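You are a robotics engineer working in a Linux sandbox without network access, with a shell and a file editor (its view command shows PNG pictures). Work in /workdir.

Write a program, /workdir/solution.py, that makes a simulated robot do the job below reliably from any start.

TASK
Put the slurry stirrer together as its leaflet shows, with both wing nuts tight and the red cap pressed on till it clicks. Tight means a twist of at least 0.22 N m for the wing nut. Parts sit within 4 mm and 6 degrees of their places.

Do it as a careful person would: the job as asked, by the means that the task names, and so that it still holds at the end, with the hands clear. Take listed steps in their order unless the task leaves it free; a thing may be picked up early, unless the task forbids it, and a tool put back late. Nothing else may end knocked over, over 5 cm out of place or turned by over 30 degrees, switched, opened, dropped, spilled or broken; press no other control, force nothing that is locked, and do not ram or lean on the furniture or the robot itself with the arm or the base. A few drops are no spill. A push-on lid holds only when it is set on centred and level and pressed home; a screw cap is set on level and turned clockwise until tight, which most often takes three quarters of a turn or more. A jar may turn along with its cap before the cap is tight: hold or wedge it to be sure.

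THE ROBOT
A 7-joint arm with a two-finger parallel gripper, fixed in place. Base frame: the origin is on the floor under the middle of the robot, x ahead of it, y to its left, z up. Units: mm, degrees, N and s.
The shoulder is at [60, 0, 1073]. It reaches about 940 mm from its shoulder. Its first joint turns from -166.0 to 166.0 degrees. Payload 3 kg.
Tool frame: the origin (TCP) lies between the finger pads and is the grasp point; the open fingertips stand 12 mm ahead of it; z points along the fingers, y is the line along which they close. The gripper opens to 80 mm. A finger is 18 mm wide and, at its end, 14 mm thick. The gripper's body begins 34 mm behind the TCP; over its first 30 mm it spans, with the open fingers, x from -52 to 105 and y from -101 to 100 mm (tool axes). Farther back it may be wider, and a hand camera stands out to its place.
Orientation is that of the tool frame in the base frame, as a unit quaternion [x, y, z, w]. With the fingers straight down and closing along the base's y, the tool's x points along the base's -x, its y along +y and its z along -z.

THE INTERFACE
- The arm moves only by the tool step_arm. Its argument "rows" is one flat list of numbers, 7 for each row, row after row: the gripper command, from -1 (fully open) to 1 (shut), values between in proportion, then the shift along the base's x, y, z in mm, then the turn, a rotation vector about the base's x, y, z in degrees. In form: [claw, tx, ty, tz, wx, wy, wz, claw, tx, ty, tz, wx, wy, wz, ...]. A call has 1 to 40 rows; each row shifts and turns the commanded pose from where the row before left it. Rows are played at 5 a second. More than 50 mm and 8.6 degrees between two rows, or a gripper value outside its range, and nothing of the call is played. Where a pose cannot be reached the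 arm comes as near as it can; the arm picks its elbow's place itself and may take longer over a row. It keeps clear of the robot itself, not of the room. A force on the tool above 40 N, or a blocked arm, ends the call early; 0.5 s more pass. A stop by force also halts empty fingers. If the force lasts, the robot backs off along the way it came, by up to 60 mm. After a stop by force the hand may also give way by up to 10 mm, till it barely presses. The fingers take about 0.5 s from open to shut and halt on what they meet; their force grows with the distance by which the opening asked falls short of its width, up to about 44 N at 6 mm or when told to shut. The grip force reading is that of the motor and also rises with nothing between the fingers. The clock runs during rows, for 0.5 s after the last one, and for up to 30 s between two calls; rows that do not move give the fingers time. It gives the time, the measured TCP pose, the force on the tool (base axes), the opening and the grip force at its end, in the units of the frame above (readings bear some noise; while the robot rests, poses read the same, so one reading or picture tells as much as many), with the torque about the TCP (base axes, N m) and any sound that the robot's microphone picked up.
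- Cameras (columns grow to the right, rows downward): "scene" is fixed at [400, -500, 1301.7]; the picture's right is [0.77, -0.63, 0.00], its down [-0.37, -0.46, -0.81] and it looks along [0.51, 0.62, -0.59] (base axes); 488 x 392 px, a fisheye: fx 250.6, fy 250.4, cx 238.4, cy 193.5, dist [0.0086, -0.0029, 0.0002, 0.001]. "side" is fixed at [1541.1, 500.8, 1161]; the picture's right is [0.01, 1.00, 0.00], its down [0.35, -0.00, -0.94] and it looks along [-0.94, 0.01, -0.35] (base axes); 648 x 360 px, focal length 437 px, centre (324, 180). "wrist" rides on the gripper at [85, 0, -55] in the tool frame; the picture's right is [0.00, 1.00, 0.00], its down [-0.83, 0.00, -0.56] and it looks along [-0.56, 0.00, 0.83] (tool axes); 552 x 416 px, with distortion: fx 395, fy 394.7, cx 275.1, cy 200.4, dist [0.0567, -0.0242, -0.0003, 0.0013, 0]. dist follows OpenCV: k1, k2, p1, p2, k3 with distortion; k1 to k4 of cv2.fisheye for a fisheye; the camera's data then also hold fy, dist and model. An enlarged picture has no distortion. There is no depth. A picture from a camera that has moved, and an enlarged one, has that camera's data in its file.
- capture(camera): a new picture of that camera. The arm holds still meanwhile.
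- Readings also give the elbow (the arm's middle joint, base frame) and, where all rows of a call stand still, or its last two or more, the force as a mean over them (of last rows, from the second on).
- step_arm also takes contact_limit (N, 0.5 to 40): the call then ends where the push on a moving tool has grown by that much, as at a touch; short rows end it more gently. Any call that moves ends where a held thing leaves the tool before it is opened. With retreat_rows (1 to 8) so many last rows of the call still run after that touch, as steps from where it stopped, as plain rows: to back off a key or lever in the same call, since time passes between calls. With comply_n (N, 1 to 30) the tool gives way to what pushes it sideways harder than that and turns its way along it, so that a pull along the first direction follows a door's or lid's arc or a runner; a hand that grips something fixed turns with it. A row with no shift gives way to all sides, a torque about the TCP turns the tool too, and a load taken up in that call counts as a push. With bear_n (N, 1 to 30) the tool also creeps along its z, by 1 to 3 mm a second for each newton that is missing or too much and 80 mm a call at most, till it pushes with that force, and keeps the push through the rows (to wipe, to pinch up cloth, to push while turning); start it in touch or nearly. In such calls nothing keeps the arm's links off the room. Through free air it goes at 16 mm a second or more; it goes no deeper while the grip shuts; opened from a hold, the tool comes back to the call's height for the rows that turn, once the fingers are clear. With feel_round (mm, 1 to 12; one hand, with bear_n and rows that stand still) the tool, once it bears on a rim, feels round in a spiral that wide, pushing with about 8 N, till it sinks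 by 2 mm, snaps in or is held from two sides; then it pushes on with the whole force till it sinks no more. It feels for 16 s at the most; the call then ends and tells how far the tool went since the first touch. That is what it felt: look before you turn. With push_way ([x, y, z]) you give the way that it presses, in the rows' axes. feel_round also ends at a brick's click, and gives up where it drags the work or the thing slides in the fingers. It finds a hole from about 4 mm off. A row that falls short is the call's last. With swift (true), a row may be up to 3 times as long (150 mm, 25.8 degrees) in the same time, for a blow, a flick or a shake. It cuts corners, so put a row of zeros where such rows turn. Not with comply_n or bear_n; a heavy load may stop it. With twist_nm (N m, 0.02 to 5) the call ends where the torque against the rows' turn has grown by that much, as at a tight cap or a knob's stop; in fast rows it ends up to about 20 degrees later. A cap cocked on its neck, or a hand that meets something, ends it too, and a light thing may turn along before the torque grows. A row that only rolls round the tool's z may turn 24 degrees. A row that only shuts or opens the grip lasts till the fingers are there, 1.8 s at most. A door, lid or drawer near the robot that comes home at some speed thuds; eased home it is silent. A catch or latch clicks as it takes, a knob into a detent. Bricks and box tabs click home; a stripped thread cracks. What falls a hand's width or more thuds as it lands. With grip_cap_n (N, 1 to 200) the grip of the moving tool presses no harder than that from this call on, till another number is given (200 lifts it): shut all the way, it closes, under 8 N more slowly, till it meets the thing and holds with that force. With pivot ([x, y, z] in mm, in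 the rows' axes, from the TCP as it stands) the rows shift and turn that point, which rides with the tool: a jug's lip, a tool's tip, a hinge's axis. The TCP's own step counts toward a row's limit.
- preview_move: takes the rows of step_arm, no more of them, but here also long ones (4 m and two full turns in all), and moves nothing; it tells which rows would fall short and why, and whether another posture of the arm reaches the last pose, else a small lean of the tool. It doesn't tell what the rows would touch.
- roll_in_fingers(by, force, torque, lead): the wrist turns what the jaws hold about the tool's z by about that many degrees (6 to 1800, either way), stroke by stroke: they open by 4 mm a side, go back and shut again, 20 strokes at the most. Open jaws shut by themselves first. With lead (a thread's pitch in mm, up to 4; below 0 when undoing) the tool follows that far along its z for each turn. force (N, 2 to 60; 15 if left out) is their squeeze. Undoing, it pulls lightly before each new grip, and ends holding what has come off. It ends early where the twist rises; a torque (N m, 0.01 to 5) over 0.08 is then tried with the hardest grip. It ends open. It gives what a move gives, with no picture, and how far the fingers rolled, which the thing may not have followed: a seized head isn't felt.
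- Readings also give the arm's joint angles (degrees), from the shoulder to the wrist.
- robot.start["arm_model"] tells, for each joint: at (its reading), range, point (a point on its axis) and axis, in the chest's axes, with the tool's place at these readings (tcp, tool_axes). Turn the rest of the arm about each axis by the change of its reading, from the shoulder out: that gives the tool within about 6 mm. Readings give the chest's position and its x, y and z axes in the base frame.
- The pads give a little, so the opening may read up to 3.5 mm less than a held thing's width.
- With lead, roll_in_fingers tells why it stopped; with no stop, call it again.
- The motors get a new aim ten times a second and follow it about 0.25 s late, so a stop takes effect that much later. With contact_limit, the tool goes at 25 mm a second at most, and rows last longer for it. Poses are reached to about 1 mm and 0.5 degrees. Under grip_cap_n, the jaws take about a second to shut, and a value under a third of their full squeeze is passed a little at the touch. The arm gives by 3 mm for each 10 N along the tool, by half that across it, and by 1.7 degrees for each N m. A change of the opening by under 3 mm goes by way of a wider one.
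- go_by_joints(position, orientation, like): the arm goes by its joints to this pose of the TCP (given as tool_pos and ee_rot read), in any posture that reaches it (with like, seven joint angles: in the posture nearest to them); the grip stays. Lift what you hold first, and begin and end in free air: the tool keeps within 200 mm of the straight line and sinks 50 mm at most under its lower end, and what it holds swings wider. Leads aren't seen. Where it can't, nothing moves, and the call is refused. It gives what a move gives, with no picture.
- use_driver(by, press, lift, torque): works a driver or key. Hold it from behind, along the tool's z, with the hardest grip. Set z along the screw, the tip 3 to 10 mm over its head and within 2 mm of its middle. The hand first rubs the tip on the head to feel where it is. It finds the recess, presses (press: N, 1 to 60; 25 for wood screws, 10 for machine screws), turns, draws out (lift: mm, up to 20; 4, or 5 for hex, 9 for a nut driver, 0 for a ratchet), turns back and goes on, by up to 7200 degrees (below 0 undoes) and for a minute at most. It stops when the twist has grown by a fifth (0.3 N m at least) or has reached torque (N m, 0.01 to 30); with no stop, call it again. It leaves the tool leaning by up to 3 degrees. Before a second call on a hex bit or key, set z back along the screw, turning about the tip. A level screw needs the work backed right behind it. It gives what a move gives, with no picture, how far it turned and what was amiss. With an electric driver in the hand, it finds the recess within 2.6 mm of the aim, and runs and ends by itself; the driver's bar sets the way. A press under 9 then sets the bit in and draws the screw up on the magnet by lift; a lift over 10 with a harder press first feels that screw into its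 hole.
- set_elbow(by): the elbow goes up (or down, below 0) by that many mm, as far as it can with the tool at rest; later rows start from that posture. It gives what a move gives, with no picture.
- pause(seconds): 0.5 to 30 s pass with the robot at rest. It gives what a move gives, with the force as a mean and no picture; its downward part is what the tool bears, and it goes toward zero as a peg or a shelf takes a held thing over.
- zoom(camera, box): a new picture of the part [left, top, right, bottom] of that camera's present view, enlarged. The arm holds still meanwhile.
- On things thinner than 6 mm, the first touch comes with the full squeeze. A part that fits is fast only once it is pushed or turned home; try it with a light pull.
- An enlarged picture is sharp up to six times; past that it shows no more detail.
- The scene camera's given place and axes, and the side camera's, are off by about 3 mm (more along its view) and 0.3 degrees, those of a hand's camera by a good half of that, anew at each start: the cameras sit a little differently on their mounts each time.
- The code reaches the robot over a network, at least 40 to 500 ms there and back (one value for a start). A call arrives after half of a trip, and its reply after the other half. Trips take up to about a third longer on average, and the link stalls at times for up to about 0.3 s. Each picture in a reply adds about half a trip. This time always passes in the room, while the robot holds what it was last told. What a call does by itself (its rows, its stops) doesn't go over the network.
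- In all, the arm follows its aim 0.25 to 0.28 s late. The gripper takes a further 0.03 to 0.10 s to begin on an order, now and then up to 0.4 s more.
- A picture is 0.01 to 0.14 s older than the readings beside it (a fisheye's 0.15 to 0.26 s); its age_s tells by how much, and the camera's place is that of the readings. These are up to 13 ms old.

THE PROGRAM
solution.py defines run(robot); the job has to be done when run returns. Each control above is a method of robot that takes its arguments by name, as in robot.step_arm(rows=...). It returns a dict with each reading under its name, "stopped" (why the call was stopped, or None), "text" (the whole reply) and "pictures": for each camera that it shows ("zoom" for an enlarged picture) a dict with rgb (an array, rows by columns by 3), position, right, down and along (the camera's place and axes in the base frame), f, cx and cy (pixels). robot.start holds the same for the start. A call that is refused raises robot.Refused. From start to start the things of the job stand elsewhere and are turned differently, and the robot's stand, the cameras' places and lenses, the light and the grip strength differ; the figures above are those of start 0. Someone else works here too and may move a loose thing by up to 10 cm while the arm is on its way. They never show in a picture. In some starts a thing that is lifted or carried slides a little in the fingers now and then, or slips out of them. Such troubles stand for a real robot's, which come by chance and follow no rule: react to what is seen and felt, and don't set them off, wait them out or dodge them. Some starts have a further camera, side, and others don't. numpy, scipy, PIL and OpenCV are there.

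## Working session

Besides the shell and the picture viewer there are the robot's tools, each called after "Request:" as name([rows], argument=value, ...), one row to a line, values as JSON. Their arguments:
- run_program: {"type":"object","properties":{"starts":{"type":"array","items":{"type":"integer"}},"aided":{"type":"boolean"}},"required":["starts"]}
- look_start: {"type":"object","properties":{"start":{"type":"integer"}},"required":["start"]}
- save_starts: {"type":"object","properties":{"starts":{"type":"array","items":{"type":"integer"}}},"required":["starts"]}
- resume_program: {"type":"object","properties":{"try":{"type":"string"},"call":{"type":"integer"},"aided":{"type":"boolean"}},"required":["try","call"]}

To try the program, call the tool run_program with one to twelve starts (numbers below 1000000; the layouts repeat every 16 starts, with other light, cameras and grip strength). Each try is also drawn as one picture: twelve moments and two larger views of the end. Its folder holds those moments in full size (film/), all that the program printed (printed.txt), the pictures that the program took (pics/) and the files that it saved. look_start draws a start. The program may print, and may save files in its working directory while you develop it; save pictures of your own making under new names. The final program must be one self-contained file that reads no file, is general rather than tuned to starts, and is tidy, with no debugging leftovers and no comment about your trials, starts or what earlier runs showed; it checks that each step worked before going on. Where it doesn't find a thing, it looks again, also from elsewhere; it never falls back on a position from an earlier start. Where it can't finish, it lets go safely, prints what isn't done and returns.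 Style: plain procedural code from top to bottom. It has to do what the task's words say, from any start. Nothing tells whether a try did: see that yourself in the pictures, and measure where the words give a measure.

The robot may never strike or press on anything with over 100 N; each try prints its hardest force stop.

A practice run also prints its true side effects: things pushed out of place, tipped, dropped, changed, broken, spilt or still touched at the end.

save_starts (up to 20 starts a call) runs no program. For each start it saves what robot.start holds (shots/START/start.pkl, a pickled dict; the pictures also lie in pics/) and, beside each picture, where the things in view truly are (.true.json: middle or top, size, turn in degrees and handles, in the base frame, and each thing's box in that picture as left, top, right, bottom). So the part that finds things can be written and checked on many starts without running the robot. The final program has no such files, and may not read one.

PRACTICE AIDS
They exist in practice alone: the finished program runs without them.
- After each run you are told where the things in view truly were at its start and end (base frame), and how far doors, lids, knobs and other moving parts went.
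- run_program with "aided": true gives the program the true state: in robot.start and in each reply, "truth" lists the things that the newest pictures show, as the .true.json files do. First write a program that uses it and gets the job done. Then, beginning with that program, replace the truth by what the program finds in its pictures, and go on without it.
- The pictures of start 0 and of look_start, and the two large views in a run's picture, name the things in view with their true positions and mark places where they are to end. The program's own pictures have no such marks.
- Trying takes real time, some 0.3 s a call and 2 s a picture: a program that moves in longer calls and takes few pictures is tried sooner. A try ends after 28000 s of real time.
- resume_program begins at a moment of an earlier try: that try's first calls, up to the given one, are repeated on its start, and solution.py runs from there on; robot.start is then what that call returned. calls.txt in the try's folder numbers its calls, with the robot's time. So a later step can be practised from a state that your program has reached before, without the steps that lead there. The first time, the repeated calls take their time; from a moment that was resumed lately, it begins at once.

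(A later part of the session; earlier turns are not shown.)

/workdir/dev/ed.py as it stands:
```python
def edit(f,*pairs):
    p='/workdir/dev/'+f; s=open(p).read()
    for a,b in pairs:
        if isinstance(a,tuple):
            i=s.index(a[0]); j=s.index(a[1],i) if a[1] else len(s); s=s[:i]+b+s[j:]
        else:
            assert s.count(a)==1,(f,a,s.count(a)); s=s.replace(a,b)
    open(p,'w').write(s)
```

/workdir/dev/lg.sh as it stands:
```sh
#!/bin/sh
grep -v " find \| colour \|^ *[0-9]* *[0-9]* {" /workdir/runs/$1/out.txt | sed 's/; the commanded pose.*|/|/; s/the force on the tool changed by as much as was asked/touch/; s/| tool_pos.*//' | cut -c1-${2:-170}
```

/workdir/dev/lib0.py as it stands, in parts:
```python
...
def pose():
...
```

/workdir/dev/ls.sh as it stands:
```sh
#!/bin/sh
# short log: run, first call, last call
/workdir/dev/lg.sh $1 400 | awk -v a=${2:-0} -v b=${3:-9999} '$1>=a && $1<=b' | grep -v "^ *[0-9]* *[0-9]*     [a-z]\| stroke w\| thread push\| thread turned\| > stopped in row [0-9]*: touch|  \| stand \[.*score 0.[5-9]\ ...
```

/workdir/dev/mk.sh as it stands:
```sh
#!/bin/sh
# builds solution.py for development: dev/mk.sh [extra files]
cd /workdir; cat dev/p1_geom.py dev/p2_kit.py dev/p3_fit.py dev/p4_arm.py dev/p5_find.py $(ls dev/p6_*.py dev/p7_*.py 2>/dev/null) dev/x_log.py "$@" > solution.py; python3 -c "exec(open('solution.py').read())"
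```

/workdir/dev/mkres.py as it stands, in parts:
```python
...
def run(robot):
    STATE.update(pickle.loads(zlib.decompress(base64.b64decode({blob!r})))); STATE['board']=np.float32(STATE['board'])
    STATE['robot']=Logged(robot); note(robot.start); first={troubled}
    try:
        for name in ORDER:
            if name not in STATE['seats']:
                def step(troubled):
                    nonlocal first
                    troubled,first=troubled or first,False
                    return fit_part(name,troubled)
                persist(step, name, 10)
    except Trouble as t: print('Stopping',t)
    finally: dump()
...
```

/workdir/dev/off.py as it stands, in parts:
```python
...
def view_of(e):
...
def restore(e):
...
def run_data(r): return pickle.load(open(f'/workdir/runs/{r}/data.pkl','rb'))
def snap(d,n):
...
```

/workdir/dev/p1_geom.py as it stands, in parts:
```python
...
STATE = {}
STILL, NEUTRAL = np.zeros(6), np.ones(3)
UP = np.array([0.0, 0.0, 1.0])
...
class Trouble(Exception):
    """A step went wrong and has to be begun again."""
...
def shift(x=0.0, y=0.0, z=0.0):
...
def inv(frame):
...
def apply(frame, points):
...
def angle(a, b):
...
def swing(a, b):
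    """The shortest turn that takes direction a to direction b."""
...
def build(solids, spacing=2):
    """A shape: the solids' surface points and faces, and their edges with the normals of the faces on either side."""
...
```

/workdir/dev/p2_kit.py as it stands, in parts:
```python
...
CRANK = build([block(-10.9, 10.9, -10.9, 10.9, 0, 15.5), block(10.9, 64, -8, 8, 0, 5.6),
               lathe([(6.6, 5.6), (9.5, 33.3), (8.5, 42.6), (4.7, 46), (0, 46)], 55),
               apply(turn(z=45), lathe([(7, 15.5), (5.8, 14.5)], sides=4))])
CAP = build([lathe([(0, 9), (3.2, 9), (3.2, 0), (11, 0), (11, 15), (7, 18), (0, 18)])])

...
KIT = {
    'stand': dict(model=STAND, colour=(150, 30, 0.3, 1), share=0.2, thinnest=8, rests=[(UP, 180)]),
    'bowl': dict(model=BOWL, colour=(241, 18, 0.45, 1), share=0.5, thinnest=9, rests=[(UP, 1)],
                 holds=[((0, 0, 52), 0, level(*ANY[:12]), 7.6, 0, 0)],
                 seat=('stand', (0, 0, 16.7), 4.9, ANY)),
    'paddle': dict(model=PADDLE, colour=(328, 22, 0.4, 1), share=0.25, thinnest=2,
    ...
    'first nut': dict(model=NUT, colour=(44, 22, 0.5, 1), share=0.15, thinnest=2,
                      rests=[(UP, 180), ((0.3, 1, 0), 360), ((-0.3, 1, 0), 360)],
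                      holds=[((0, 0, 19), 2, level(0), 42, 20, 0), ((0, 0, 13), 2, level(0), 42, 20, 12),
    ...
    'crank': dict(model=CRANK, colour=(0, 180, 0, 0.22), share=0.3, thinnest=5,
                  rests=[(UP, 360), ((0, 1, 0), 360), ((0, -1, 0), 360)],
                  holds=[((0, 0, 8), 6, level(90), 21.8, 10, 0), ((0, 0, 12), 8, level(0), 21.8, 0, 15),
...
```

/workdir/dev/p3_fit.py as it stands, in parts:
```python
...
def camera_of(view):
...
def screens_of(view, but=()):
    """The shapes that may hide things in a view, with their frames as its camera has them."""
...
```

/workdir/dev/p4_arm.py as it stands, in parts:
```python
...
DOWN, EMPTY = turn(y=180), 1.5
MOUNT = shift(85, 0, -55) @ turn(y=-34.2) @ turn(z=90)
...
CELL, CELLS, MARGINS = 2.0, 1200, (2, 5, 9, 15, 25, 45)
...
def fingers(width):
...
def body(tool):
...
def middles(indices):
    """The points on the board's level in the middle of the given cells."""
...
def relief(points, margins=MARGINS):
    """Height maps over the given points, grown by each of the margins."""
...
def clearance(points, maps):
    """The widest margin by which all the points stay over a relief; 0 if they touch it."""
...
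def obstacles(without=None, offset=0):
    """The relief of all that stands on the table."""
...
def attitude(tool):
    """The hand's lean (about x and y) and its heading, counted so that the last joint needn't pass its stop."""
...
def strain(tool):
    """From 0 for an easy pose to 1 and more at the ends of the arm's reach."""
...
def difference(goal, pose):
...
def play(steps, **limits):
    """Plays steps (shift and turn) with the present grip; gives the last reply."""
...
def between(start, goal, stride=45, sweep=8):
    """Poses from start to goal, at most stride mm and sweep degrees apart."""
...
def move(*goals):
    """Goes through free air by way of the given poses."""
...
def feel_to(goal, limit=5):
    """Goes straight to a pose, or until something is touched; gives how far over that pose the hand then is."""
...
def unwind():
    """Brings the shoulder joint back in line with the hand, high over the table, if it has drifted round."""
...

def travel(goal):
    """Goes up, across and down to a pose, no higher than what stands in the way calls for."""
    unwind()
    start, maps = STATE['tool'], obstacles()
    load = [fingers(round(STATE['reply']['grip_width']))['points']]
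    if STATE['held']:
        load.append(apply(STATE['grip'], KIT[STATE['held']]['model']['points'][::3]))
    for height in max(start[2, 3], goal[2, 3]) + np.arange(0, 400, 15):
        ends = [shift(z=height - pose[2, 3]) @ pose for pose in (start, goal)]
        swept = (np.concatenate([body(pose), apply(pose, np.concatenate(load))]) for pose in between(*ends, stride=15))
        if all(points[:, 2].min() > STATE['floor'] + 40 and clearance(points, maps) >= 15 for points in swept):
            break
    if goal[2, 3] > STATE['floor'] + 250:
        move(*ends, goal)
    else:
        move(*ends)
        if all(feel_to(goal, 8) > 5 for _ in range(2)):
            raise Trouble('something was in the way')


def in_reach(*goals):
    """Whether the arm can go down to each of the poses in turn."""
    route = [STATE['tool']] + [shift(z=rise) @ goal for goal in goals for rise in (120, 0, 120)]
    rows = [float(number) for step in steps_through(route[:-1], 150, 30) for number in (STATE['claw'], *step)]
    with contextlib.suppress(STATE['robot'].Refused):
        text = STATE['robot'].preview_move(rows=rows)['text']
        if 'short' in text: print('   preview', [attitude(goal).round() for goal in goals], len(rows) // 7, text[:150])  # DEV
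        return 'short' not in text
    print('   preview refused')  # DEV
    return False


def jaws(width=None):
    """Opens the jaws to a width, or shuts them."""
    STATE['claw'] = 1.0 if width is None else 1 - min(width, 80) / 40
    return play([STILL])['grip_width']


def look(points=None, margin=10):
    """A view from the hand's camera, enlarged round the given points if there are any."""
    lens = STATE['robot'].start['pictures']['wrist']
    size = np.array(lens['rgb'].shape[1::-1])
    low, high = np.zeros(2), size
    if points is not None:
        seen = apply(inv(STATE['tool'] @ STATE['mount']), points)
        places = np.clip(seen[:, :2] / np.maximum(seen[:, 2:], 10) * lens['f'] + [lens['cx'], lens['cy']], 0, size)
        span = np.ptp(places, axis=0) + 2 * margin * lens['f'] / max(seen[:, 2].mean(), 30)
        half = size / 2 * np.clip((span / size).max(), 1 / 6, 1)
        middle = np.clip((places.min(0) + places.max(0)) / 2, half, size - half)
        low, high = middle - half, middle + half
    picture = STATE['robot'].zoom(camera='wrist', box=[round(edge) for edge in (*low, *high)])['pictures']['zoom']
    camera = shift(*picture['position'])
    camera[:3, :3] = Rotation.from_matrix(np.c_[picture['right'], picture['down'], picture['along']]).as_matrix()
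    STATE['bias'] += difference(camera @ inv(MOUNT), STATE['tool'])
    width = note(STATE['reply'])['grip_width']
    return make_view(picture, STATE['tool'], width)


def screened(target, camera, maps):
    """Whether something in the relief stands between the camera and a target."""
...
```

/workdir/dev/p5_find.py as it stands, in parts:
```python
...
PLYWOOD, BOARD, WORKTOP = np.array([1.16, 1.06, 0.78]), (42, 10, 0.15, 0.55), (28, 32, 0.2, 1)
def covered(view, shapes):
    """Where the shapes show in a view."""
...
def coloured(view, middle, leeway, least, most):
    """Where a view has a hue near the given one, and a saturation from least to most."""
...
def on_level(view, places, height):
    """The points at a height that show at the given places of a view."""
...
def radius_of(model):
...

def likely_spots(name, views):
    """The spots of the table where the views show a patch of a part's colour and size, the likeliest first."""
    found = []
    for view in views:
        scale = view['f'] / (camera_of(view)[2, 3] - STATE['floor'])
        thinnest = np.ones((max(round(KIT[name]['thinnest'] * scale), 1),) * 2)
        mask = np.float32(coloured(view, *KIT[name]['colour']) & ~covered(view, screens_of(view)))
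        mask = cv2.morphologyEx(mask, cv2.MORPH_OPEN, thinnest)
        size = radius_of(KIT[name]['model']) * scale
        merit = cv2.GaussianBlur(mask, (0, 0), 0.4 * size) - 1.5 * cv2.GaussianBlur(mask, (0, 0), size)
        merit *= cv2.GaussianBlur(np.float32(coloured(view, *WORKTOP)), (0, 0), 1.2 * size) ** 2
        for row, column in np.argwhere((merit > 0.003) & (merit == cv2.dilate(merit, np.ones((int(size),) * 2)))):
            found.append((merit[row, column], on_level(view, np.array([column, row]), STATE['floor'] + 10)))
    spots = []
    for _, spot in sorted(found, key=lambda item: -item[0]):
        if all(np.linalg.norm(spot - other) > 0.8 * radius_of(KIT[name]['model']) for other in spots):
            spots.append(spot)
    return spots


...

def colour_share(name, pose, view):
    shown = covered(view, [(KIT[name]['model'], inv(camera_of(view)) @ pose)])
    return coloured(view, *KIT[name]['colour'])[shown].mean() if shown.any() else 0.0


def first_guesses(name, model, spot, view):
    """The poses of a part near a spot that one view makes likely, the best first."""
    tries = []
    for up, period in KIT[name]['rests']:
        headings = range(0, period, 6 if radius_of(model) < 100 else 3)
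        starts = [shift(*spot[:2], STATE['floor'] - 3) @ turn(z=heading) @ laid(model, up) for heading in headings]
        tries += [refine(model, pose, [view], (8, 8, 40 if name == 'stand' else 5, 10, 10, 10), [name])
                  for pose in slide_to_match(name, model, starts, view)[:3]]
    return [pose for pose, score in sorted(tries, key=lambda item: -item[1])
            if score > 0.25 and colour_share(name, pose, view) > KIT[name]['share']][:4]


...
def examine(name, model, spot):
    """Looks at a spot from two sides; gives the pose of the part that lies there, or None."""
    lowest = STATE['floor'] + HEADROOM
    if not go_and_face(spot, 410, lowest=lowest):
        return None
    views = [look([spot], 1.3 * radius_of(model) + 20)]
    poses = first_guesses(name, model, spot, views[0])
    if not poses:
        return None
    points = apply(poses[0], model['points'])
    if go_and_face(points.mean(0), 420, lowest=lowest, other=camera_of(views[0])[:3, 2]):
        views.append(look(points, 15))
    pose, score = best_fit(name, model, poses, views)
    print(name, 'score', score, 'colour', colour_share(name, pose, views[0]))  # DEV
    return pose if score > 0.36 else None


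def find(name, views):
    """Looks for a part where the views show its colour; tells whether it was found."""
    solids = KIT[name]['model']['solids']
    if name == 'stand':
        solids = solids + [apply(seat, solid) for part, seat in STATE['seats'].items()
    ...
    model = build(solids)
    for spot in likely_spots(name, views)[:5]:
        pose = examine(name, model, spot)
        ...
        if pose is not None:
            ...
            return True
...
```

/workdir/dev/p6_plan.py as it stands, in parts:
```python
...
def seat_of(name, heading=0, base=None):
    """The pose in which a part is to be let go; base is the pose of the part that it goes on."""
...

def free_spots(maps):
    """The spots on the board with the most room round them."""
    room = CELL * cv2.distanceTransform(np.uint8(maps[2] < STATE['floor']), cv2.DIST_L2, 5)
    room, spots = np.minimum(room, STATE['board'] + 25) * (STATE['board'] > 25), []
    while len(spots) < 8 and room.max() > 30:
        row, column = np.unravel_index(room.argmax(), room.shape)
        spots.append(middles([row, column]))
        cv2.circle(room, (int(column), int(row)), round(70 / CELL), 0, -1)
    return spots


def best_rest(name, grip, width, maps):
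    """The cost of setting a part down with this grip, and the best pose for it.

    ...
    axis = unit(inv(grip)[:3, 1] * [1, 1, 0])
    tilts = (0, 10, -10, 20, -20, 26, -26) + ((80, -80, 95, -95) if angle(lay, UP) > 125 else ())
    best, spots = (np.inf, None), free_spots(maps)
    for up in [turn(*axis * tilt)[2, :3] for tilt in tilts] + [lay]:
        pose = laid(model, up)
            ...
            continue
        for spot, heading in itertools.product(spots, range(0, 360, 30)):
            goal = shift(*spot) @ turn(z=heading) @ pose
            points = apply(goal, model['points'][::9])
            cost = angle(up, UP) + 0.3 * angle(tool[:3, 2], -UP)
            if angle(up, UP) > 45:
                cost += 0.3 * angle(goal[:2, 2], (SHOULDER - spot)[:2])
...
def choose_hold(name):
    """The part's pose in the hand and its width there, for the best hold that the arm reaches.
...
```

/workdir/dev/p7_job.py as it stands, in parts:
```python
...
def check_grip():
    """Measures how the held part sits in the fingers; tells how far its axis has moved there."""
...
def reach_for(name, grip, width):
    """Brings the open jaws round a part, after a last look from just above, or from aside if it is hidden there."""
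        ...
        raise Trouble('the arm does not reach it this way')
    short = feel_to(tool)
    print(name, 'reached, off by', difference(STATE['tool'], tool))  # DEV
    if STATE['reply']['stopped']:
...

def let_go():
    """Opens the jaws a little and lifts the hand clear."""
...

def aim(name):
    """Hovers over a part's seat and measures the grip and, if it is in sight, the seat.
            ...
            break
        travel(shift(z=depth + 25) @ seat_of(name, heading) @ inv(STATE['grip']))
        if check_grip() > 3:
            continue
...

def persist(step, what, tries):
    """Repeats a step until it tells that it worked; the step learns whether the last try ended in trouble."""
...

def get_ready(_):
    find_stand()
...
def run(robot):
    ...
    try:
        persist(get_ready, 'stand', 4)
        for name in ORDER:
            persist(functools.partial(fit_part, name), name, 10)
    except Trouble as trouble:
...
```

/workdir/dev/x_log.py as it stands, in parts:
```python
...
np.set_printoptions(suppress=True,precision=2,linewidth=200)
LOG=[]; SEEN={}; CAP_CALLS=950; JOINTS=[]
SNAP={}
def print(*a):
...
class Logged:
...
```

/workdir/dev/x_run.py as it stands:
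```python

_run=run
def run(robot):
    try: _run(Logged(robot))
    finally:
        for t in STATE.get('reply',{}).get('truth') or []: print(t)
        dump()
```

View /workdir/v/cl.png

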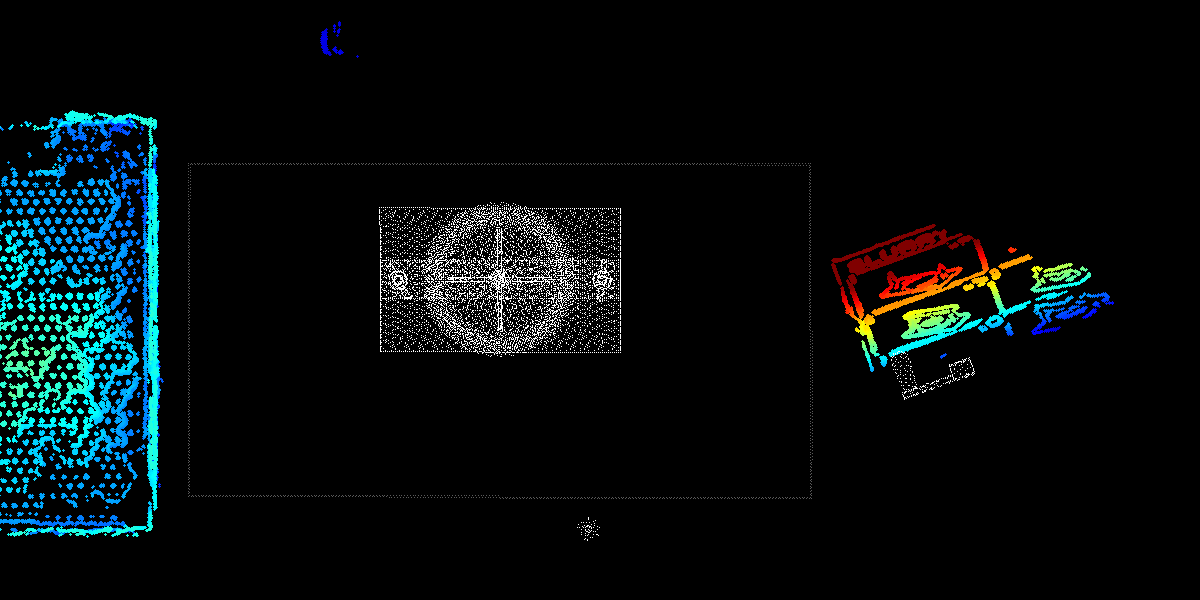

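```bash
cd /workdir; cp -r dev data/dev_026; python3 - <<'E'
exec(open('dev/ed.py').read())
edit('p2_kit.py',
("rests=[(UP, 180), ((0.3, 1, 0), 360), ((-0.3, 1, 0), 360)],",
 "rests=[(UP, 180), ((0.3, 1, 0), 360), ((-0.3, 1, 0), 360), ((0, 0.9, -0.5), 360), (-UP, 180)],"),
("rests=[(UP, 360), ((0, 1, 0), 360), ((0, -1, 0), 360)],",
 "rests=[(up, 360) for up in (UP, (-0.1, 1, 0), (-0.1, -1, 0), (0.45, 0, -0.9), (-1, 0, 0), (1, 0, 0))],"),
("CAP = build(", "HUB, KNOB = build(CRANK['solids'][:1]), build(CRANK['solids'][2:3])\nCAP = build("),
)
edit('p5_find.py',
(("def likely_spots","    spots = []\n"),'''def likely_spots(name, views):
    """The spots of the table where the views show a patch of a part's colour and size, the likeliest first."""
    found = []
    for view in views:
        scale = view['f'] / (camera_of(view)[2, 3] - STATE['floor'])
        size, thinnest = radius_of(KIT[name]['model']) * scale, max(round(KIT[name]['thinnest'] * scale), 1)
        mask = np.uint8(coloured(view, *KIT[name]['colour']) & ~covered(view, screens_of(view)))
        mask = cv2.morphologyEx(mask, cv2.MORPH_OPEN, np.ones((thinnest, thinnest)))
        _, labels, boxes, _ = cv2.connectedComponentsWithStats(mask)
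        alone = mask * (boxes[:, 2:4].max(1) < 3.5 * size)[labels]
        merit = np.max([cv2.GaussianBlur(patches, (0, 0), 0.4 * size) - 1.5 * cv2.GaussianBlur(patches, (0, 0), size)
                        for patches in np.float32([0.4 * mask, alone])], axis=0)
        merit *= cv2.GaussianBlur(np.float32(coloured(view, *WORKTOP)), (0, 0), 1.2 * size) ** 2
        for row, column in np.argwhere((merit > 0.002) & (merit == cv2.dilate(merit, np.ones((int(size),) * 2)))):
            found.append((merit[row, column], on_level(view, np.array([column, row]), STATE['floor'] + 10)))
'''),
(("def colour_share","def first_guesses"),'''def has_colours(name, pose, view):
    """Whether a view shows a part's colours at a pose; the crank has a dark knob, and less grey round it than on it."""
    frame, match = inv(camera_of(view)) @ pose, coloured(view, *KIT[name]['colour'])
    shown, hub, knob = (covered(view, [(shape, frame)]) for shape in (KIT[name]['model'], HUB, KNOB))
    if not shown.any() or match[shown].mean() < KIT[name]['share']:
        return False
    if name != 'crank':
        return True
    around = (cv2.dilate(np.uint8(shown), np.ones((41, 41))) > 0) & ~shown
    if hub.any() and knob.any(): print('   crank colour', match[around].mean(), np.median(view['rgb'][knob]) / np.percentile(view['rgb'][hub], 80))  # DEV
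    return (hub.any() and knob.any() and match[around].mean() < 0.5
            and np.median(view['rgb'][knob]) < 0.7 * np.percentile(view['rgb'][hub], 80))


'''),
("if score > 0.25 and colour_share(name, pose, view) > KIT[name]['share']][:4]","if score > 0.25 and has_colours(name, pose, view)][:4]"),
("    print(name, 'score', score, 'colour', colour_share(name, pose, views[0]))  # DEV\n    return pose if score > 0.36 else None",
 "    print(name, 'score', score, 'colour', has_colours(name, pose, views[0]))  # DEV\n    return pose if score > 0.36 and has_colours(name, pose, views[0]) else None"),
("likely_spots(name, views)[:5]","likely_spots(name, views)[:8]"),
)
E
cat > dev/t_knob.py <<'E'
exec(open('/workdir/dev/off.py').read())
for r in ['026_start32','026_start33','026_start37','026_start42','021_start35','021_start41','021_start43','021_start46','020_start7']:
    d=run_data(r); L=d['log']
    for a,b,c in zip(L,L[1:],L[2:]):
        if b['tag'][0]=='examine' and 'crank' in c['state']['poses'] and 'crank' not in b['state']['poses'] and c['tag'][0]!='inspect':
            restore(c); P=STATE['poses']['crank']; S=STATE['poses']['stand']
            print(r,c['n'],apply(inv(S),P[:3,3]).round(),end=' '); has_colours('crank',P,view_of(a))
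d=run_data('026_start32')
for n,k in ((599,597),(936,933)):
    snap(d,n); e=[e for e in d['log'] if e['n']==k][0]; print(n,has_colours('crank',STATE['poses']['crank'],view_of(e)))
E
python3 dev/t_knob.py; for p in bowl paddle bar nut crank cap; do echo $p $(cat runs/02[016]_*/out.txt | grep -A1 "$p score" | grep -B1 True | grep -o "$p score [0-9.]*" | awk '{print $3}' | sort -n | head -8) "| rejected:" $(cat runs/02[016]_*/out.txt | grep -A1 "$p score" | grep -B1 False | grep -o "$p score [0-9.]*" | awk '{print $3}' | sort -rn | head -5); done
```

```text
026_start32 84 [ 363. -171.   -9.]    crank colour 0.0 0.2855067
026_start33 84 [185. -90.  -0.]    crank colour 0.0 0.18772519
026_start37 87 [246. -88.  -0.]    crank colour 0.0 0.34332573
026_start42 78 [402.  89.  13.] 026_start42 493 [ 104. -254.   -9.]    crank colour 0.0 0.23663032
021_start35 82 [155.  -9.  -1.]    crank colour 0.00019990671020190577 0.2784049
021_start41 84 [ 169. -162.    0.]    crank colour 0.0 0.3245673
021_start41 585 [232. -21.  12.]    crank colour 0.0 0.3659447
021_start41 607 [ 156. -120.   12.]    crank colour 0.0 0.33601767
021_start41 881 [  62. -167.    1.]    crank colour 0.0 0.42240596
021_start43 88 [ 348. -185.   -7.]    crank colour 0.0 0.34796444
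021_start46 93 [174.   4.  -0.]    crank colour 0.0 0.16291654
020_start7 86 [232. -43.  -0.]    crank colour 0.0 0.3087992
599 False
   crank colour 0.5365953466619899 0.7737566
936 False
bowl 0.50 0.50 0.51 0.52 0.52 0.53 0.54 0.56 | rejected:
paddle 0.60 0.61 0.61 0.63 0.63 0.63 0.64 0.64 | rejected:
bar 0.51 0.57 0.61 0.62 0.62 0.62 0.63 0.63 | rejected:
nut 0.50 0.52 0.54 0.54 0.55 0.55 0.55 0.56 | rejected: 0.25 0.24 0.24 0.22 0.21
crank 0.36 0.37 0.43 0.43 0.47 0.50 0.50 0.50 | rejected: 0.35 0.35 0.34 0.34 0.32
cap 0.44 0.44 0.47 0.48 0.48 0.49 0.49 0.61 | rejected:
```

```bash
cd /workdir; python3 - <<'E'
exec(open('dev/ed.py').read())
edit('p5_find.py',("match[around].mean() < 0.5","match[around].mean() < 0.4"),("< 0.7 * np.percentile","< 0.62 * np.percentile"))
edit('p4_arm.py',
(("def travel(goal)","def in_reach"),'''def crossing(goal, maps):
    """The lowest poses, over the hand and over a goal, between which the hand and its load pass clear of everything."""
    start, load = STATE['tool'], [fingers(round(STATE['reply']['grip_width']))['points']]
    if STATE['held']:
        load.append(apply(STATE['grip'], KIT[STATE['held']]['model']['points'][::3]))
    for height in max(start[2, 3], goal[2, 3]) + np.arange(0, 400, 15):
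        ends = [shift(z=height - pose[2, 3]) @ pose for pose in (start, goal)]
        swept = (np.concatenate([body(pose), apply(pose, np.concatenate(load))]) for pose in between(*ends, stride=15))
        if all(points[:, 2].min() > STATE['floor'] + 35 and clearance(points, maps) >= 15 for points in swept):
            break
    return ends


def lower_to(goal, limit, slack):
    """Feels its way down to a pose, with a second and firmer try if it is stopped more than slack short of it."""
    if all(feel_to(goal, force) > slack for force in (limit, limit + 5)):
        raise Trouble('the hand met something on its way down')


def travel(goal):
    """Goes up, across and down to a pose, no higher than what stands in the way calls for."""
    unwind()
    ends = crossing(goal, obstacles())
    if goal[2, 3] > STATE['floor'] + 250 or ends[1][2, 3] < goal[2, 3] + 1:
        move(*ends, goal)
    else:
        move(*ends)
        lower_to(goal, 7, 5)


'''),
(("def jaws(","def look("),'''def jaws(width=None, squeeze=200):
    """Opens the jaws to a width, or shuts them with no more than the given force."""
    STATE['claw'] = 1.0 if width is None else 1 - min(width, 80) / 40
    return play([STILL], grip_cap_n=squeeze)['grip_width']


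'''))
edit('p6_plan.py',
(("def free_spots","def best_rest"),'''def free_spots(maps):
    """The spots on the board with the most room round them, and how much that is."""
    room = CELL * cv2.distanceTransform(np.uint8(maps[2] < STATE['floor']), cv2.DIST_L2, 5)
    room, spots = np.float32(np.minimum(room, STATE['board'] + 10) * (STATE['board'] > 25)), []
    room = np.minimum(room, 0.5 * room + cv2.GaussianBlur(room, (0, 0), 60 / CELL))
    while len(spots) < 8 and room.max() > 30:
        row, column = np.unravel_index(room.argmax(), room.shape)
        spots.append((middles([row, column]), room.max()))
        cv2.circle(room, (int(column), int(row)), round(70 / CELL), 0, -1)
    return spots


'''),
("((80, -80, 95, -95) if angle(lay, UP) > 125 else ())","((80, -80, 95, -95) if angle(lay, UP) > 108 else ())"),
("    best, spots = (np.inf, None), free_spots(maps)\n","    best, spots, picked = (np.inf, None), free_spots(maps), STATE['taken'] @ inv(grip)\n"),
("        for spot, heading in itertools.product(spots, range(0, 360, 30)):","        for (spot, _), heading in itertools.product(spots, range(0, 360, 30)):"),
("            cost = angle(up, UP) + 0.3 * angle(tool[:3, 2], -UP)\n",
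 "            way = np.linalg.norm((spot - picked[:3, 3])[:2]) + abs(attitude(goal @ inv(grip))[2] - attitude(picked)[2])\n            cost = angle(up, UP) + 0.3 * angle(tool[:3, 2], -UP) + 0.04 * way\n"),
)
edit('p7_job.py',
(("    short = feel_to(tool)\n","def let_go"),'''    lower_to(tool, 5, 8)
    tips, part = apply(tool, fingers(round(width))['points']), apply(pose, KIT[name]['model']['points'])
    if tips[:, 2].min() < part[:, 2].min() + 1.8 and not STATE['reply']['stopped']:
        feel_to(shift(z=-4) @ tool, 2)
    print(name, 'reached, off by', difference(STATE['tool'], tool), STATE['reply']['ft_force'])  # DEV


def take(name):
    """Picks a part up, closing on it gently at first."""
    grip, width = choose_hold(name)
    reach_for(name, grip, width)
    reading = jaws(squeeze=14)
    print(name, 'grasp width', reading, 'of', width, 'force', STATE['reply']['gripper_force'], STATE['reply']['ft_force'])  # DEV
    if reading > width - 5:
        reading = jaws()
    if not EMPTY < reading < width + 4:
        raise Trouble('the fingers did not close on it')
    STATE['failed'].pop()
    grip = inv(STATE['tool']) @ STATE['poses'].pop(name)
    if abs(grip[1, 2]) < 0.5:
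        grip = shift(z=5) @ swing(grip[:3, 2], grip[:3, 2] * [1, 0, 1]) @ shift(z=-5) @ grip
    STATE.update(held=name, grip=grip)
    move(shift(z=30) @ STATE['tool'])
    print(name, 'lifted', STATE['reply']['grip_width'], STATE['reply']['gripper_force'])  # DEV
    if reading < width - 5:
        raise Trouble('it turned as the fingers closed')
    if not screened(STATE['tool'][:3, 3], STATE['tool'] @ MOUNT, relief(STATE['clutter'])):
        check_grip()


'''),
("def aim(name):",'''def raise_over_board(goal):
    """Carries a small part low to an open spot of the board, and only there raises it and turns it like the goal."""
    maps, start, options = obstacles(), STATE['tool'], []
    for spot, room in free_spots(maps):
        there = shift(*(spot - start[:3, 3])[:2]) @ start
        raised = shift(*(there - goal)[:2, 3]) @ goal
        if max(strain(there), strain(raised)) < 0.7:
            ends = crossing(there, maps)
            options.append((ends[0][2, 3] + 0.1 * np.linalg.norm((there - start)[:2, 3]) - 1.5 * room, ends, raised))
    if options:
        _, ends, raised = min(options, key=lambda option: option[0])
        print('   staging', apply(inv(STATE['poses']['stand']), ends[1][:3, 3]))  # DEV
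        move(*ends)
        travel(raised)


def aim(name):'''),
("        travel(shift(z=depth + 25) @ seat_of(name, heading) @ inv(STATE['grip']))\n",
 """        hover = shift(z=depth + 25) @ seat_of(name, heading) @ inv(STATE['grip'])
        if radius_of(KIT[name]['model']) < 100 and STATE['tool'][2, 3] < hover[2, 3] - 70:
            raise_over_board(hover)
        travel(hover)
"""),
(("def persist","def get_ready"),'''def persist(step, what):
    """Repeats a step until it tells that it worked; the step learns whether the last try ended in trouble."""
    troubles, troubled = [], False
    for _ in range(20):
        try:
            if step(troubled):
                return
            troubled = False
        except (Trouble, STATE['robot'].Refused) as trouble:
            print(f'The {what}: {trouble}.')
            troubles, troubled = [*troubles, str(trouble)], True
            if troubles[-4:] == [str(trouble)] * 4:
                break
    raise Trouble(f'the {what} could not be dealt with')


'''),
("persist(get_ready, 'stand', 4)","persist(get_ready, 'stand')"),("name), name, 10)","name), name)"),
)
E
sed -i 's/persist(step, name, 10)/persist(step, name)/' dev/mkres.py
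python3 - <<'E'
exec(open('/workdir/dev/off.py').read())
d=run_data('026_start32')
for n in (91,121,178,408):
    snap(d,n); S=STATE['poses']['stand']; t=time.time()
    print([(tuple(apply(inv(S),s)[:2].round().astype(int).tolist()),round(float(r))) for s,r in free_spots(obstacles())],round(time.time()-t,2))
print({k:round(radius_of(KIT[k]['model'])) for k in KIT})
E
```

```text
[((222, -99), 93), ((188, -161), 63), ((-200, -149), 60), ((258, -161), 60), ((182, -40), 60), ((263, -41), 58), ((-263, -117), 40), ((-154, -96), 37)] 0.31
[((-222, -59), 100), ((-222, 12), 96), ((220, -101), 94), ((-207, -128), 81), ((186, -163), 62), ((182, -40), 60), ((258, -162), 60), ((262, -43), 59)] 0.28
[((216, -119), 104), ((-221, -86), 100), ((222, -49), 100), ((-222, -14), 100), ((222, 22), 94), ((-176, -140), 87), ((151, -147), 79), ((-105, -151), 74)] 0.29
[((216, -120), 104), ((-215, -121), 104), ((-222, -49), 100), ((222, -49), 98), ((-222, 22), 94), ((222, 22), 93), ((-150, -149), 79), ((151, -148), 79)] 0.28
{'stand': 152, 'bowl': 115, 'paddle': 97, 'bar': 122, 'first nut': 26, 'crank': 45, 'cap': 18, 'second nut': 26}
```

```bash
cd /workdir; python3 - <<'E'
exec(open('dev/ed.py').read())
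edit('p7_job.py',
("""            options.append((ends[0][2, 3] + 0.1 * np.linalg.norm((there - start)[:2, 3]) - 1.5 * room, ends, raised))
""","""            way, aside = np.linalg.norm((there - start)[:2, 3]), abs(apply(inv(STATE['poses']['stand']), spot)[1])
            options.append((ends[0][2, 3] + 0.1 * way + 0.4 * aside - 1.5 * room, ends, raised))
"""))
E
cat > dev/x_drop.py <<'E'

# ---- development only: lets go of parts at random, to exercise the recovery
import random
DROP={'plan':{},'count':0,'last':None}
_step=Logged.step_arm
def _dropping(s,**k):
    name=STATE['held']
    if name!=DROP['last']: DROP.update(last=name,count=0)
    if name and 'contact_limit' not in k and len(k['rows'])>7:
        DROP['count']+=1
        if name not in DROP['plan']: DROP['plan'][name]=random.choice([1,2,3,3]) if random.random()<DROP_P.get(name,0) else 0
        if DROP['plan'][name]==DROP['count'] and not (name in('bowl','bar') and DROP['count']>1):
            DROP['plan'][name]=0; r=np.reshape(k['rows'],(-1,7)).copy()
            n=max(1,len(r)-1) if DROP['count']==1 else random.randint(1,max(1,len(r)-1)); n=min(n,30)
            w=1-(STATE['reply']['grip_width']+8)/40
            r=np.r_[r[:n+1],np.zeros((6,7))]; r[n:n+4,0]=w; r[n+4:,0]=1
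            out=_step(s,rows=[float(x) for x in r.ravel()]); print('FORCED DROP',name,DROP['count'],apply(inv(STATE['poses']['stand']),out['tool_pos']).round(),out['grip_width']); return out
    return _step(s,**k)
Logged.step_arm=_dropping
DROP_P={'bowl':0.2,'paddle':0.5,'bar':0.2,'first nut':0.5,'second nut':0.5,'crank':0.6,'cap':0.7}
E
sed -i 's/CAP_CALLS=950/CAP_CALLS=1400/' dev/x_log.py; dev/mk.sh dev/x_drop.py dev/x_run.py
```

```text
(no output)
```

Request:
run_program(starts=[34,36,38,40], aided=true)

```text
start 34: the program ran to its end; ended at 1911 s after 1042 calls; force stops 0; side effects: stir crank on the floor; picture: runs/027_start34/film.png
truly, at the start (base frame, mm): small stirrer bowl middle [223.0, 672.0, 795.0], turned -45.0 degrees; stirrer paddle middle [547.0, 377.0, 820.0], turned -25.0 degrees; bridge bar middle [271.0, 405.0, 766.0], turned -43.0 degrees; crank middle [282.0, 284.0, 779.0], turned 104.0 degrees; wing nut middle [151.0, 542.0, 772.0], turned 156.0 degrees; wing nut middle [59.0, 541.0, 772.0], turned 163.0 degrees; shaft cap middle [346.0, 243.0, 768.0], turned -159.0 degrees; plywood work board middle [342.0, 476.0, 754.0], turned -45.0 degrees; stirrer stand middle [377.0, 511.0, 819.0], turned -45.0 degrees; stirrer leaflet middle [807.0, 136.0, 883.0], turned -28.0 degrees
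truly, at the end (base frame, mm): small stirrer bowl middle [376.0, 512.0, 807.0], turned -30.0 degrees; stirrer paddle middle [376.0, 512.0, 836.0], turned 45.0 degrees; bridge bar middle [377.0, 511.0, 863.0], turned -45.0 degrees; crank middle [237.0, 218.0, 23.0], turned -175.0 degrees; wing nut middle [448.0, 439.0, 883.0], turned -123.0 degrees; wing nut middle [304.0, 584.0, 889.0], turned 47.0 degrees; shaft cap middle [345.0, 242.0, 768.0], turned -159.0 degrees; stirrer leaflet middle [807.0, 136.0, 883.0], turned -28.0 degrees

start 36: the program ran to its end; ended at 1120 s after 594 calls; force stops 2, the hardest at 40 N; side effects: none; picture: runs/027_start36/film.png
truly, at the start (base frame, mm): small stirrer bowl middle [330.0, 707.0, 795.0], turned -45.0 degrees; stirrer paddle middle [735.0, 486.0, 818.0], turned -46.0 degrees; bridge bar middle [377.0, 441.0, 766.0], turned -43.0 degrees; crank middle [487.0, 209.0, 778.0], turned 173.0 degrees; wing nut middle [138.0, 590.0, 772.0], turned 139.0 degrees; wing nut middle [421.0, 315.0, 772.0], turned 103.0 degrees; shaft cap middle [345.0, 387.0, 768.0], turned 91.0 degrees; plywood work board middle [448.0, 511.0, 754.0], turned -45.0 degrees; stirrer stand middle [483.0, 547.0, 819.0], turned -45.0 degrees
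truly, at the end (base frame, mm): small stirrer bowl middle [482.0, 546.0, 807.0], turned 57.0 degrees; stirrer paddle middle [482.0, 546.0, 836.0], turned -137.0 degrees; bridge bar middle [483.0, 545.0, 863.0], turned -46.0 degrees; crank middle [500.0, 526.0, 895.0], turned -48.0 degrees; wing nut middle [554.0, 472.0, 883.0], turned 126.0 degrees; wing nut middle [412.0, 618.0, 883.0], turned -122.0 degrees; shaft cap middle [482.0, 546.0, 898.0], turned -148.0 degrees; stirrer stand middle [483.0, 545.0, 819.0], turned -46.0 degrees; plywood work board middle [448.0, 511.0, 754.0], turned -45.0 degrees

start 38: the program ran to its end; ended at 1725 s after 871 calls; force stops 0; side effects: none; picture: runs/027_start38/film.png
truly, at the start (base frame, mm): small stirrer bowl middle [179.0, 805.0, 795.0], turned -130.0 degrees; stirrer paddle middle [524.0, 462.0, 820.0], turned 42.0 degrees; bridge bar middle [235.0, 511.0, 766.0], turned -43.0 degrees; crank middle [453.0, 357.0, 782.0], turned -147.0 degrees; wing nut middle [83.0, 574.0, 772.0], turned -143.0 degrees; wing nut middle [203.0, 456.0, 772.0], turned 126.0 degrees; shaft cap middle [168.0, 510.0, 768.0], turned 137.0 degrees; plywood work board middle [306.0, 582.0, 754.0], turned -45.0 degrees
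truly, at the end (base frame, mm): small stirrer bowl middle [341.0, 617.0, 807.0], turned -134.0 degrees; stirrer paddle middle [341.0, 616.0, 836.0], turned -45.0 degrees; bridge bar middle [341.0, 616.0, 863.0], turned -45.0 degrees; crank middle [360.0, 597.0, 895.0], turned -44.0 degrees; wing nut middle [270.0, 688.0, 883.0], turned -108.0 degrees; wing nut middle [414.0, 544.0, 883.0], turned 63.0 degrees; shaft cap middle [341.0, 616.0, 898.0], turned 124.0 degrees; stirrer stand middle [342.0, 616.0, 819.0], turned -45.0 degrees; plywood work board middle [306.0, 582.0, 754.0], turned -45.0 degrees

start 40: the program ran to its end; ended at 1443 s after 760 calls; force stops 0; side effects: none; picture: runs/027_start40/film.png
truly, at the start (base frame, mm): small stirrer bowl middle [583.0, 617.0, 795.0], turned -90.0 degrees; stirrer paddle middle [626.0, 180.0, 820.0], turned -26.0 degrees; bridge bar middle [412.0, 424.0, 766.0], turned 70.0 degrees; crank middle [455.0, 257.0, 782.0], turned -132.0 degrees; wing nut middle [397.0, 697.0, 772.0], turned -94.0 degrees; wing nut middle [408.0, 652.0, 772.0], turned 4.0 degrees; shaft cap middle [505.0, 168.0, 768.0], turned -97.0 degrees; plywood work board middle [528.0, 395.0, 754.0], turned -90.0 degrees; stirrer stand middle [578.0, 395.0, 819.0], turned -90.0 degrees
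truly, at the end (base frame, mm): small stirrer bowl middle [578.0, 393.0, 807.0], turned -75.0 degrees; stirrer paddle middle [577.0, 393.0, 836.0], turned -91.0 degrees; bridge bar middle [577.0, 394.0, 863.0], turned 90.0 degrees; crank middle [576.0, 366.0, 895.0], turned -92.0 degrees; wing nut middle [577.0, 293.0, 883.0], turned 118.0 degrees; wing nut middle [577.0, 497.0, 883.0], turned 42.0 degrees; shaft cap middle [577.0, 393.0, 898.0], turned -36.0 degrees; stirrer stand middle [577.0, 395.0, 819.0], turned -90.0 degrees; plywood work board middle [528.0, 395.0, 754.0], turned -90.0 degrees
```

```bash
cd /workdir; cat > dev/ev.sh <<'E'
#!/bin/sh
# events only: run, first call, last call
/workdir/dev/ls.sh $1 ${2:-0} ${3:-9999} 165 | grep -v "before the grasp.*score 0.[4-9]\| reached, off\| lifted \| in hand .*score 0.[4-9]\| insert \[0. 0.\] short -\?[012]\.\| unwound\| grasp width\|staging\|crank colour\|calibrated\|inspected.*score 0.[4-9]\|: touch|" | sed 's/ doubt 0//; s/\.00//g; s/\. / /g; s/\.\]/]/g'
E
chmod +x dev/ev.sh; dev/ev.sh 027_start34
```

```text
 90 138 bowl hold 7.60 [0 0 52] cost 11.60 pick [0 0 90] place [0 0 105] at [0 -0 12] tilt 0
 120 199 DONE bowl
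 121 199 paddle hold 12 [-0 -0 94] cost 9.55 pick [0 0 20] place [-0 0 90] at [-0 0 15] tilt 0
 150 246 DONE paddle
 151 246 bar hold 38 [91 0 16] cost 55.54 pick [-6 -4 137] place [-5 -5 135] at [0 -0 97] tilt 0
 160 268 FORCED DROP bar 1 [-92 -154 47] 0
 160 270 The bar: it slipped out of the fingers.
 200 333 bar hold 38 [91 0 16] cost 55.25 pick [-6 -4 137] place [-5 -5 135] at [0 -0 97] tilt 0
 229 389 DONE bar
 230 389 first nut hold 18 [0 -0 15] cost 22.56 pick [-0 0 163] place [-0 -0 195] at [-102 -0 118] tilt 0
 303 499 tighten [-0.03 -0.01 0 0.02 0.04 0.01 -0.03 0.05 -0.05 0.05 0.1 0.11 0.15 0.16 0.24 0.2 0.26 0.23 0.2 0.21 0.18 0.22 0.18 0.15 0.16 0.16 0.22 0.23] 17.60 [
 326 528 tighten [-0.02 -0.02 0 0.03 0.03 0.04 0.04 0.06 0.12 0.22 0.16 0.21 0.21 0.29 0.27 0.26 0.31 0.35 0.3] 17.40 [-0.3, 0.5, 0.4]
 335 537 first nut inspected at [-102.11 3 111.21] tilt 1.14 yaw 93.29 score 0.30
 335 537 DONE first nut
 338 542 second nut hold 42 [-0 -0 21] cost 11.60 pick [0 0 66] place [-0 -0 180] at [102 -0 118] tilt 0
 347 567 FORCED DROP second nut 1 [-182 -138 49] 0
 347 570 The second nut: it slipped out of the fingers.
 385 616 second nut hold 42 [-0 -0 21] cost 11.63 pick [-0 0 66] place [-0 -0 180] at [102 -0 118] tilt 0
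 492 794 tighten [-0.02 0.02 0.07 0.05 0.06 0.11 0.1 0.12 0.17 0.17 0.19 0.22 0.27 0.21 0.3 0.39 0.3 0.4] 16.70 [-1.4, -1.9, 1.3]
 501 804 DONE second nut
 502 804 crank hold 21.80 [0 -1 18] cost 45.17 pick [10 -10 -77] place [-0 0 135] at [-0 -0 115] tilt 0
 513 832 FORCED DROP crank 1 [118 -239 42] 0
 513 835 > None | : thud [-0.5, 0.0, 0.6] 0
 513 835 The crank: it slipped out of the fingers.
 648 1102 The crank: it is nowhere to be seen.
 776 1368 The crank: it is nowhere to be seen.
 904 1630 The crank: it is nowhere to be seen.
1038 1892 The crank: it is nowhere to be seen.
1038 1892 Stopping: the crank could not be dealt with.
1042 1911 Not done: first nut, crank, cap
```

```bash
cd /workdir; dev/lg.sh 027_start34 190 | awk '$1>=230 && $1<=337' | grep -v "preview\|^ *[0-9]* *[0-9]*     [a-z]" | sed 's/  */ /g'; python3 dev/t_show.py a.png 4 0.55 "027_start34:241:first nut" "027_start34:246:first nut" "027_start34:262:first nut" "027_start34:265:first nut" "027_start34:269:first nut" "027_start34:332:first nut" "027_start34:335:first nut" 027_start34:512:crank
```

```text
 230 389 first nut hold 18 [ 0. -0. 15.] cost 22.56 doubt 0 pick [ -0. 0. 163.] place [ -0. -0. 195.] at [-102. -0. 118.] tilt 0
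 235 407 first nut before the grasp [-0.59 -0.34 0.1 -0.22 -0.92 -0.05] score 0.55
 237 411 first nut reached, off by [-0.19 -0.58 -0.75 -0.11 -0.19 -0.03] [0.2, -0.4, 0.2]
 238 413 first nut grasp width 17.40 of 18 force 14.30 [0.2, -0.2, 0.2]
 240 415 first nut lifted 16.90 36.00
 241 415 first nut in hand [-0.29 0.71 -0.31 -0.08 -0.51 -0.12] score 0.51
 241 415 staging [-222.63 -16.24 88.66]
 245 423 first nut in hand [-0.14 -0.02 0.12 0.12 0.04 0.46] score 0.58
 246 423 first nut base stand [-0.55 -0.71 0.07 0. 0. 0.24] 76 score 0.50
 251 429 > stopped in row 4: touch| [0.3, -0.5, 0.3] 16.90
 251 429 first nut insert [0. 0.] short 0.22 off [ 0.14 0.38 0.22 0.21 -0.13 -0.18] [0.3, -0.5, 0.3]
 253 430 thread push [-1.1, -0.3, 1.5]
 254 436 thread turned [1.3, -0.6, 1.9] [0.02, 0.02, 0.01]
 256 438 thread pull -5.57 time_s: 438.2 
 266 448 stand [-0.1 0.04 -0.01 0. -0. -0.04] score 0.64
 266 448 first nut inspected at [-102.01 -0.35 117.83] tilt 0.85 yaw 61.25 score 0.56
 270 459 first nut before the grasp [-0.73 -0.3 -0.05 0.26 -0.17 -0.5 ] score 0.58
 273 464 first nut reached, off by [-0.49 0.22 -4.16 0.07 0.14 0.32] [-0.6, -0.1, -0.2]
 275 467 > stopped in row 4: the torque grew by the amount asked| [1.7, 0.0, 0.0] 17.60
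 275 467 stroke w 17.60 [-102.31 -0.83 123.76] [1.7, 0.0, 0.0] [0.01, 0.05, 0.03]
 303 499 tighten [-0.03 -0.01 0. 0.02 0.04 0.01 -0.03 0.05 -0.05 0.05 0.1 0.11 0.15 0.16 0.24 0.2 0.26 0.23 0.2 0.21 0.18 0.22 0.18 0.15 0.16 0.16 0.22 0.23]
 307 506 > stopped in row 8: the torque grew by the amount asked| [0.8, 0.4, 0.6] 17.40
 307 506 stroke w 17.40 [-101.89 -1.39 123.66] [0.8, 0.4, 0.6] [0.0, -0.01, 0.07]
 326 528 tighten [-0.02 -0.02 0. 0.03 0.03 0.04 0.04 0.06 0.12 0.22 0.16 0.21 0.21 0.29 0.27 0.26 0.31 0.35 0.3 ] 17.40 [-0.3, 0.5, 0.4]
 335 537 stand [-0.23 0.12 0.01 0. -0. -0.08] score 0.64
 335 537 first nut inspected at [-102.11 3. 111.21] tilt 1.14 yaw 93.29 score 0.30
 335 537 DONE first nut
 337 542 unwound [119.8, -8.9, -63.3, 128.3, -9.2, 56.2, -13.1] [54.7, -7.3, 0.1, 122.8, 0.4, 64.7, -20.4]
```

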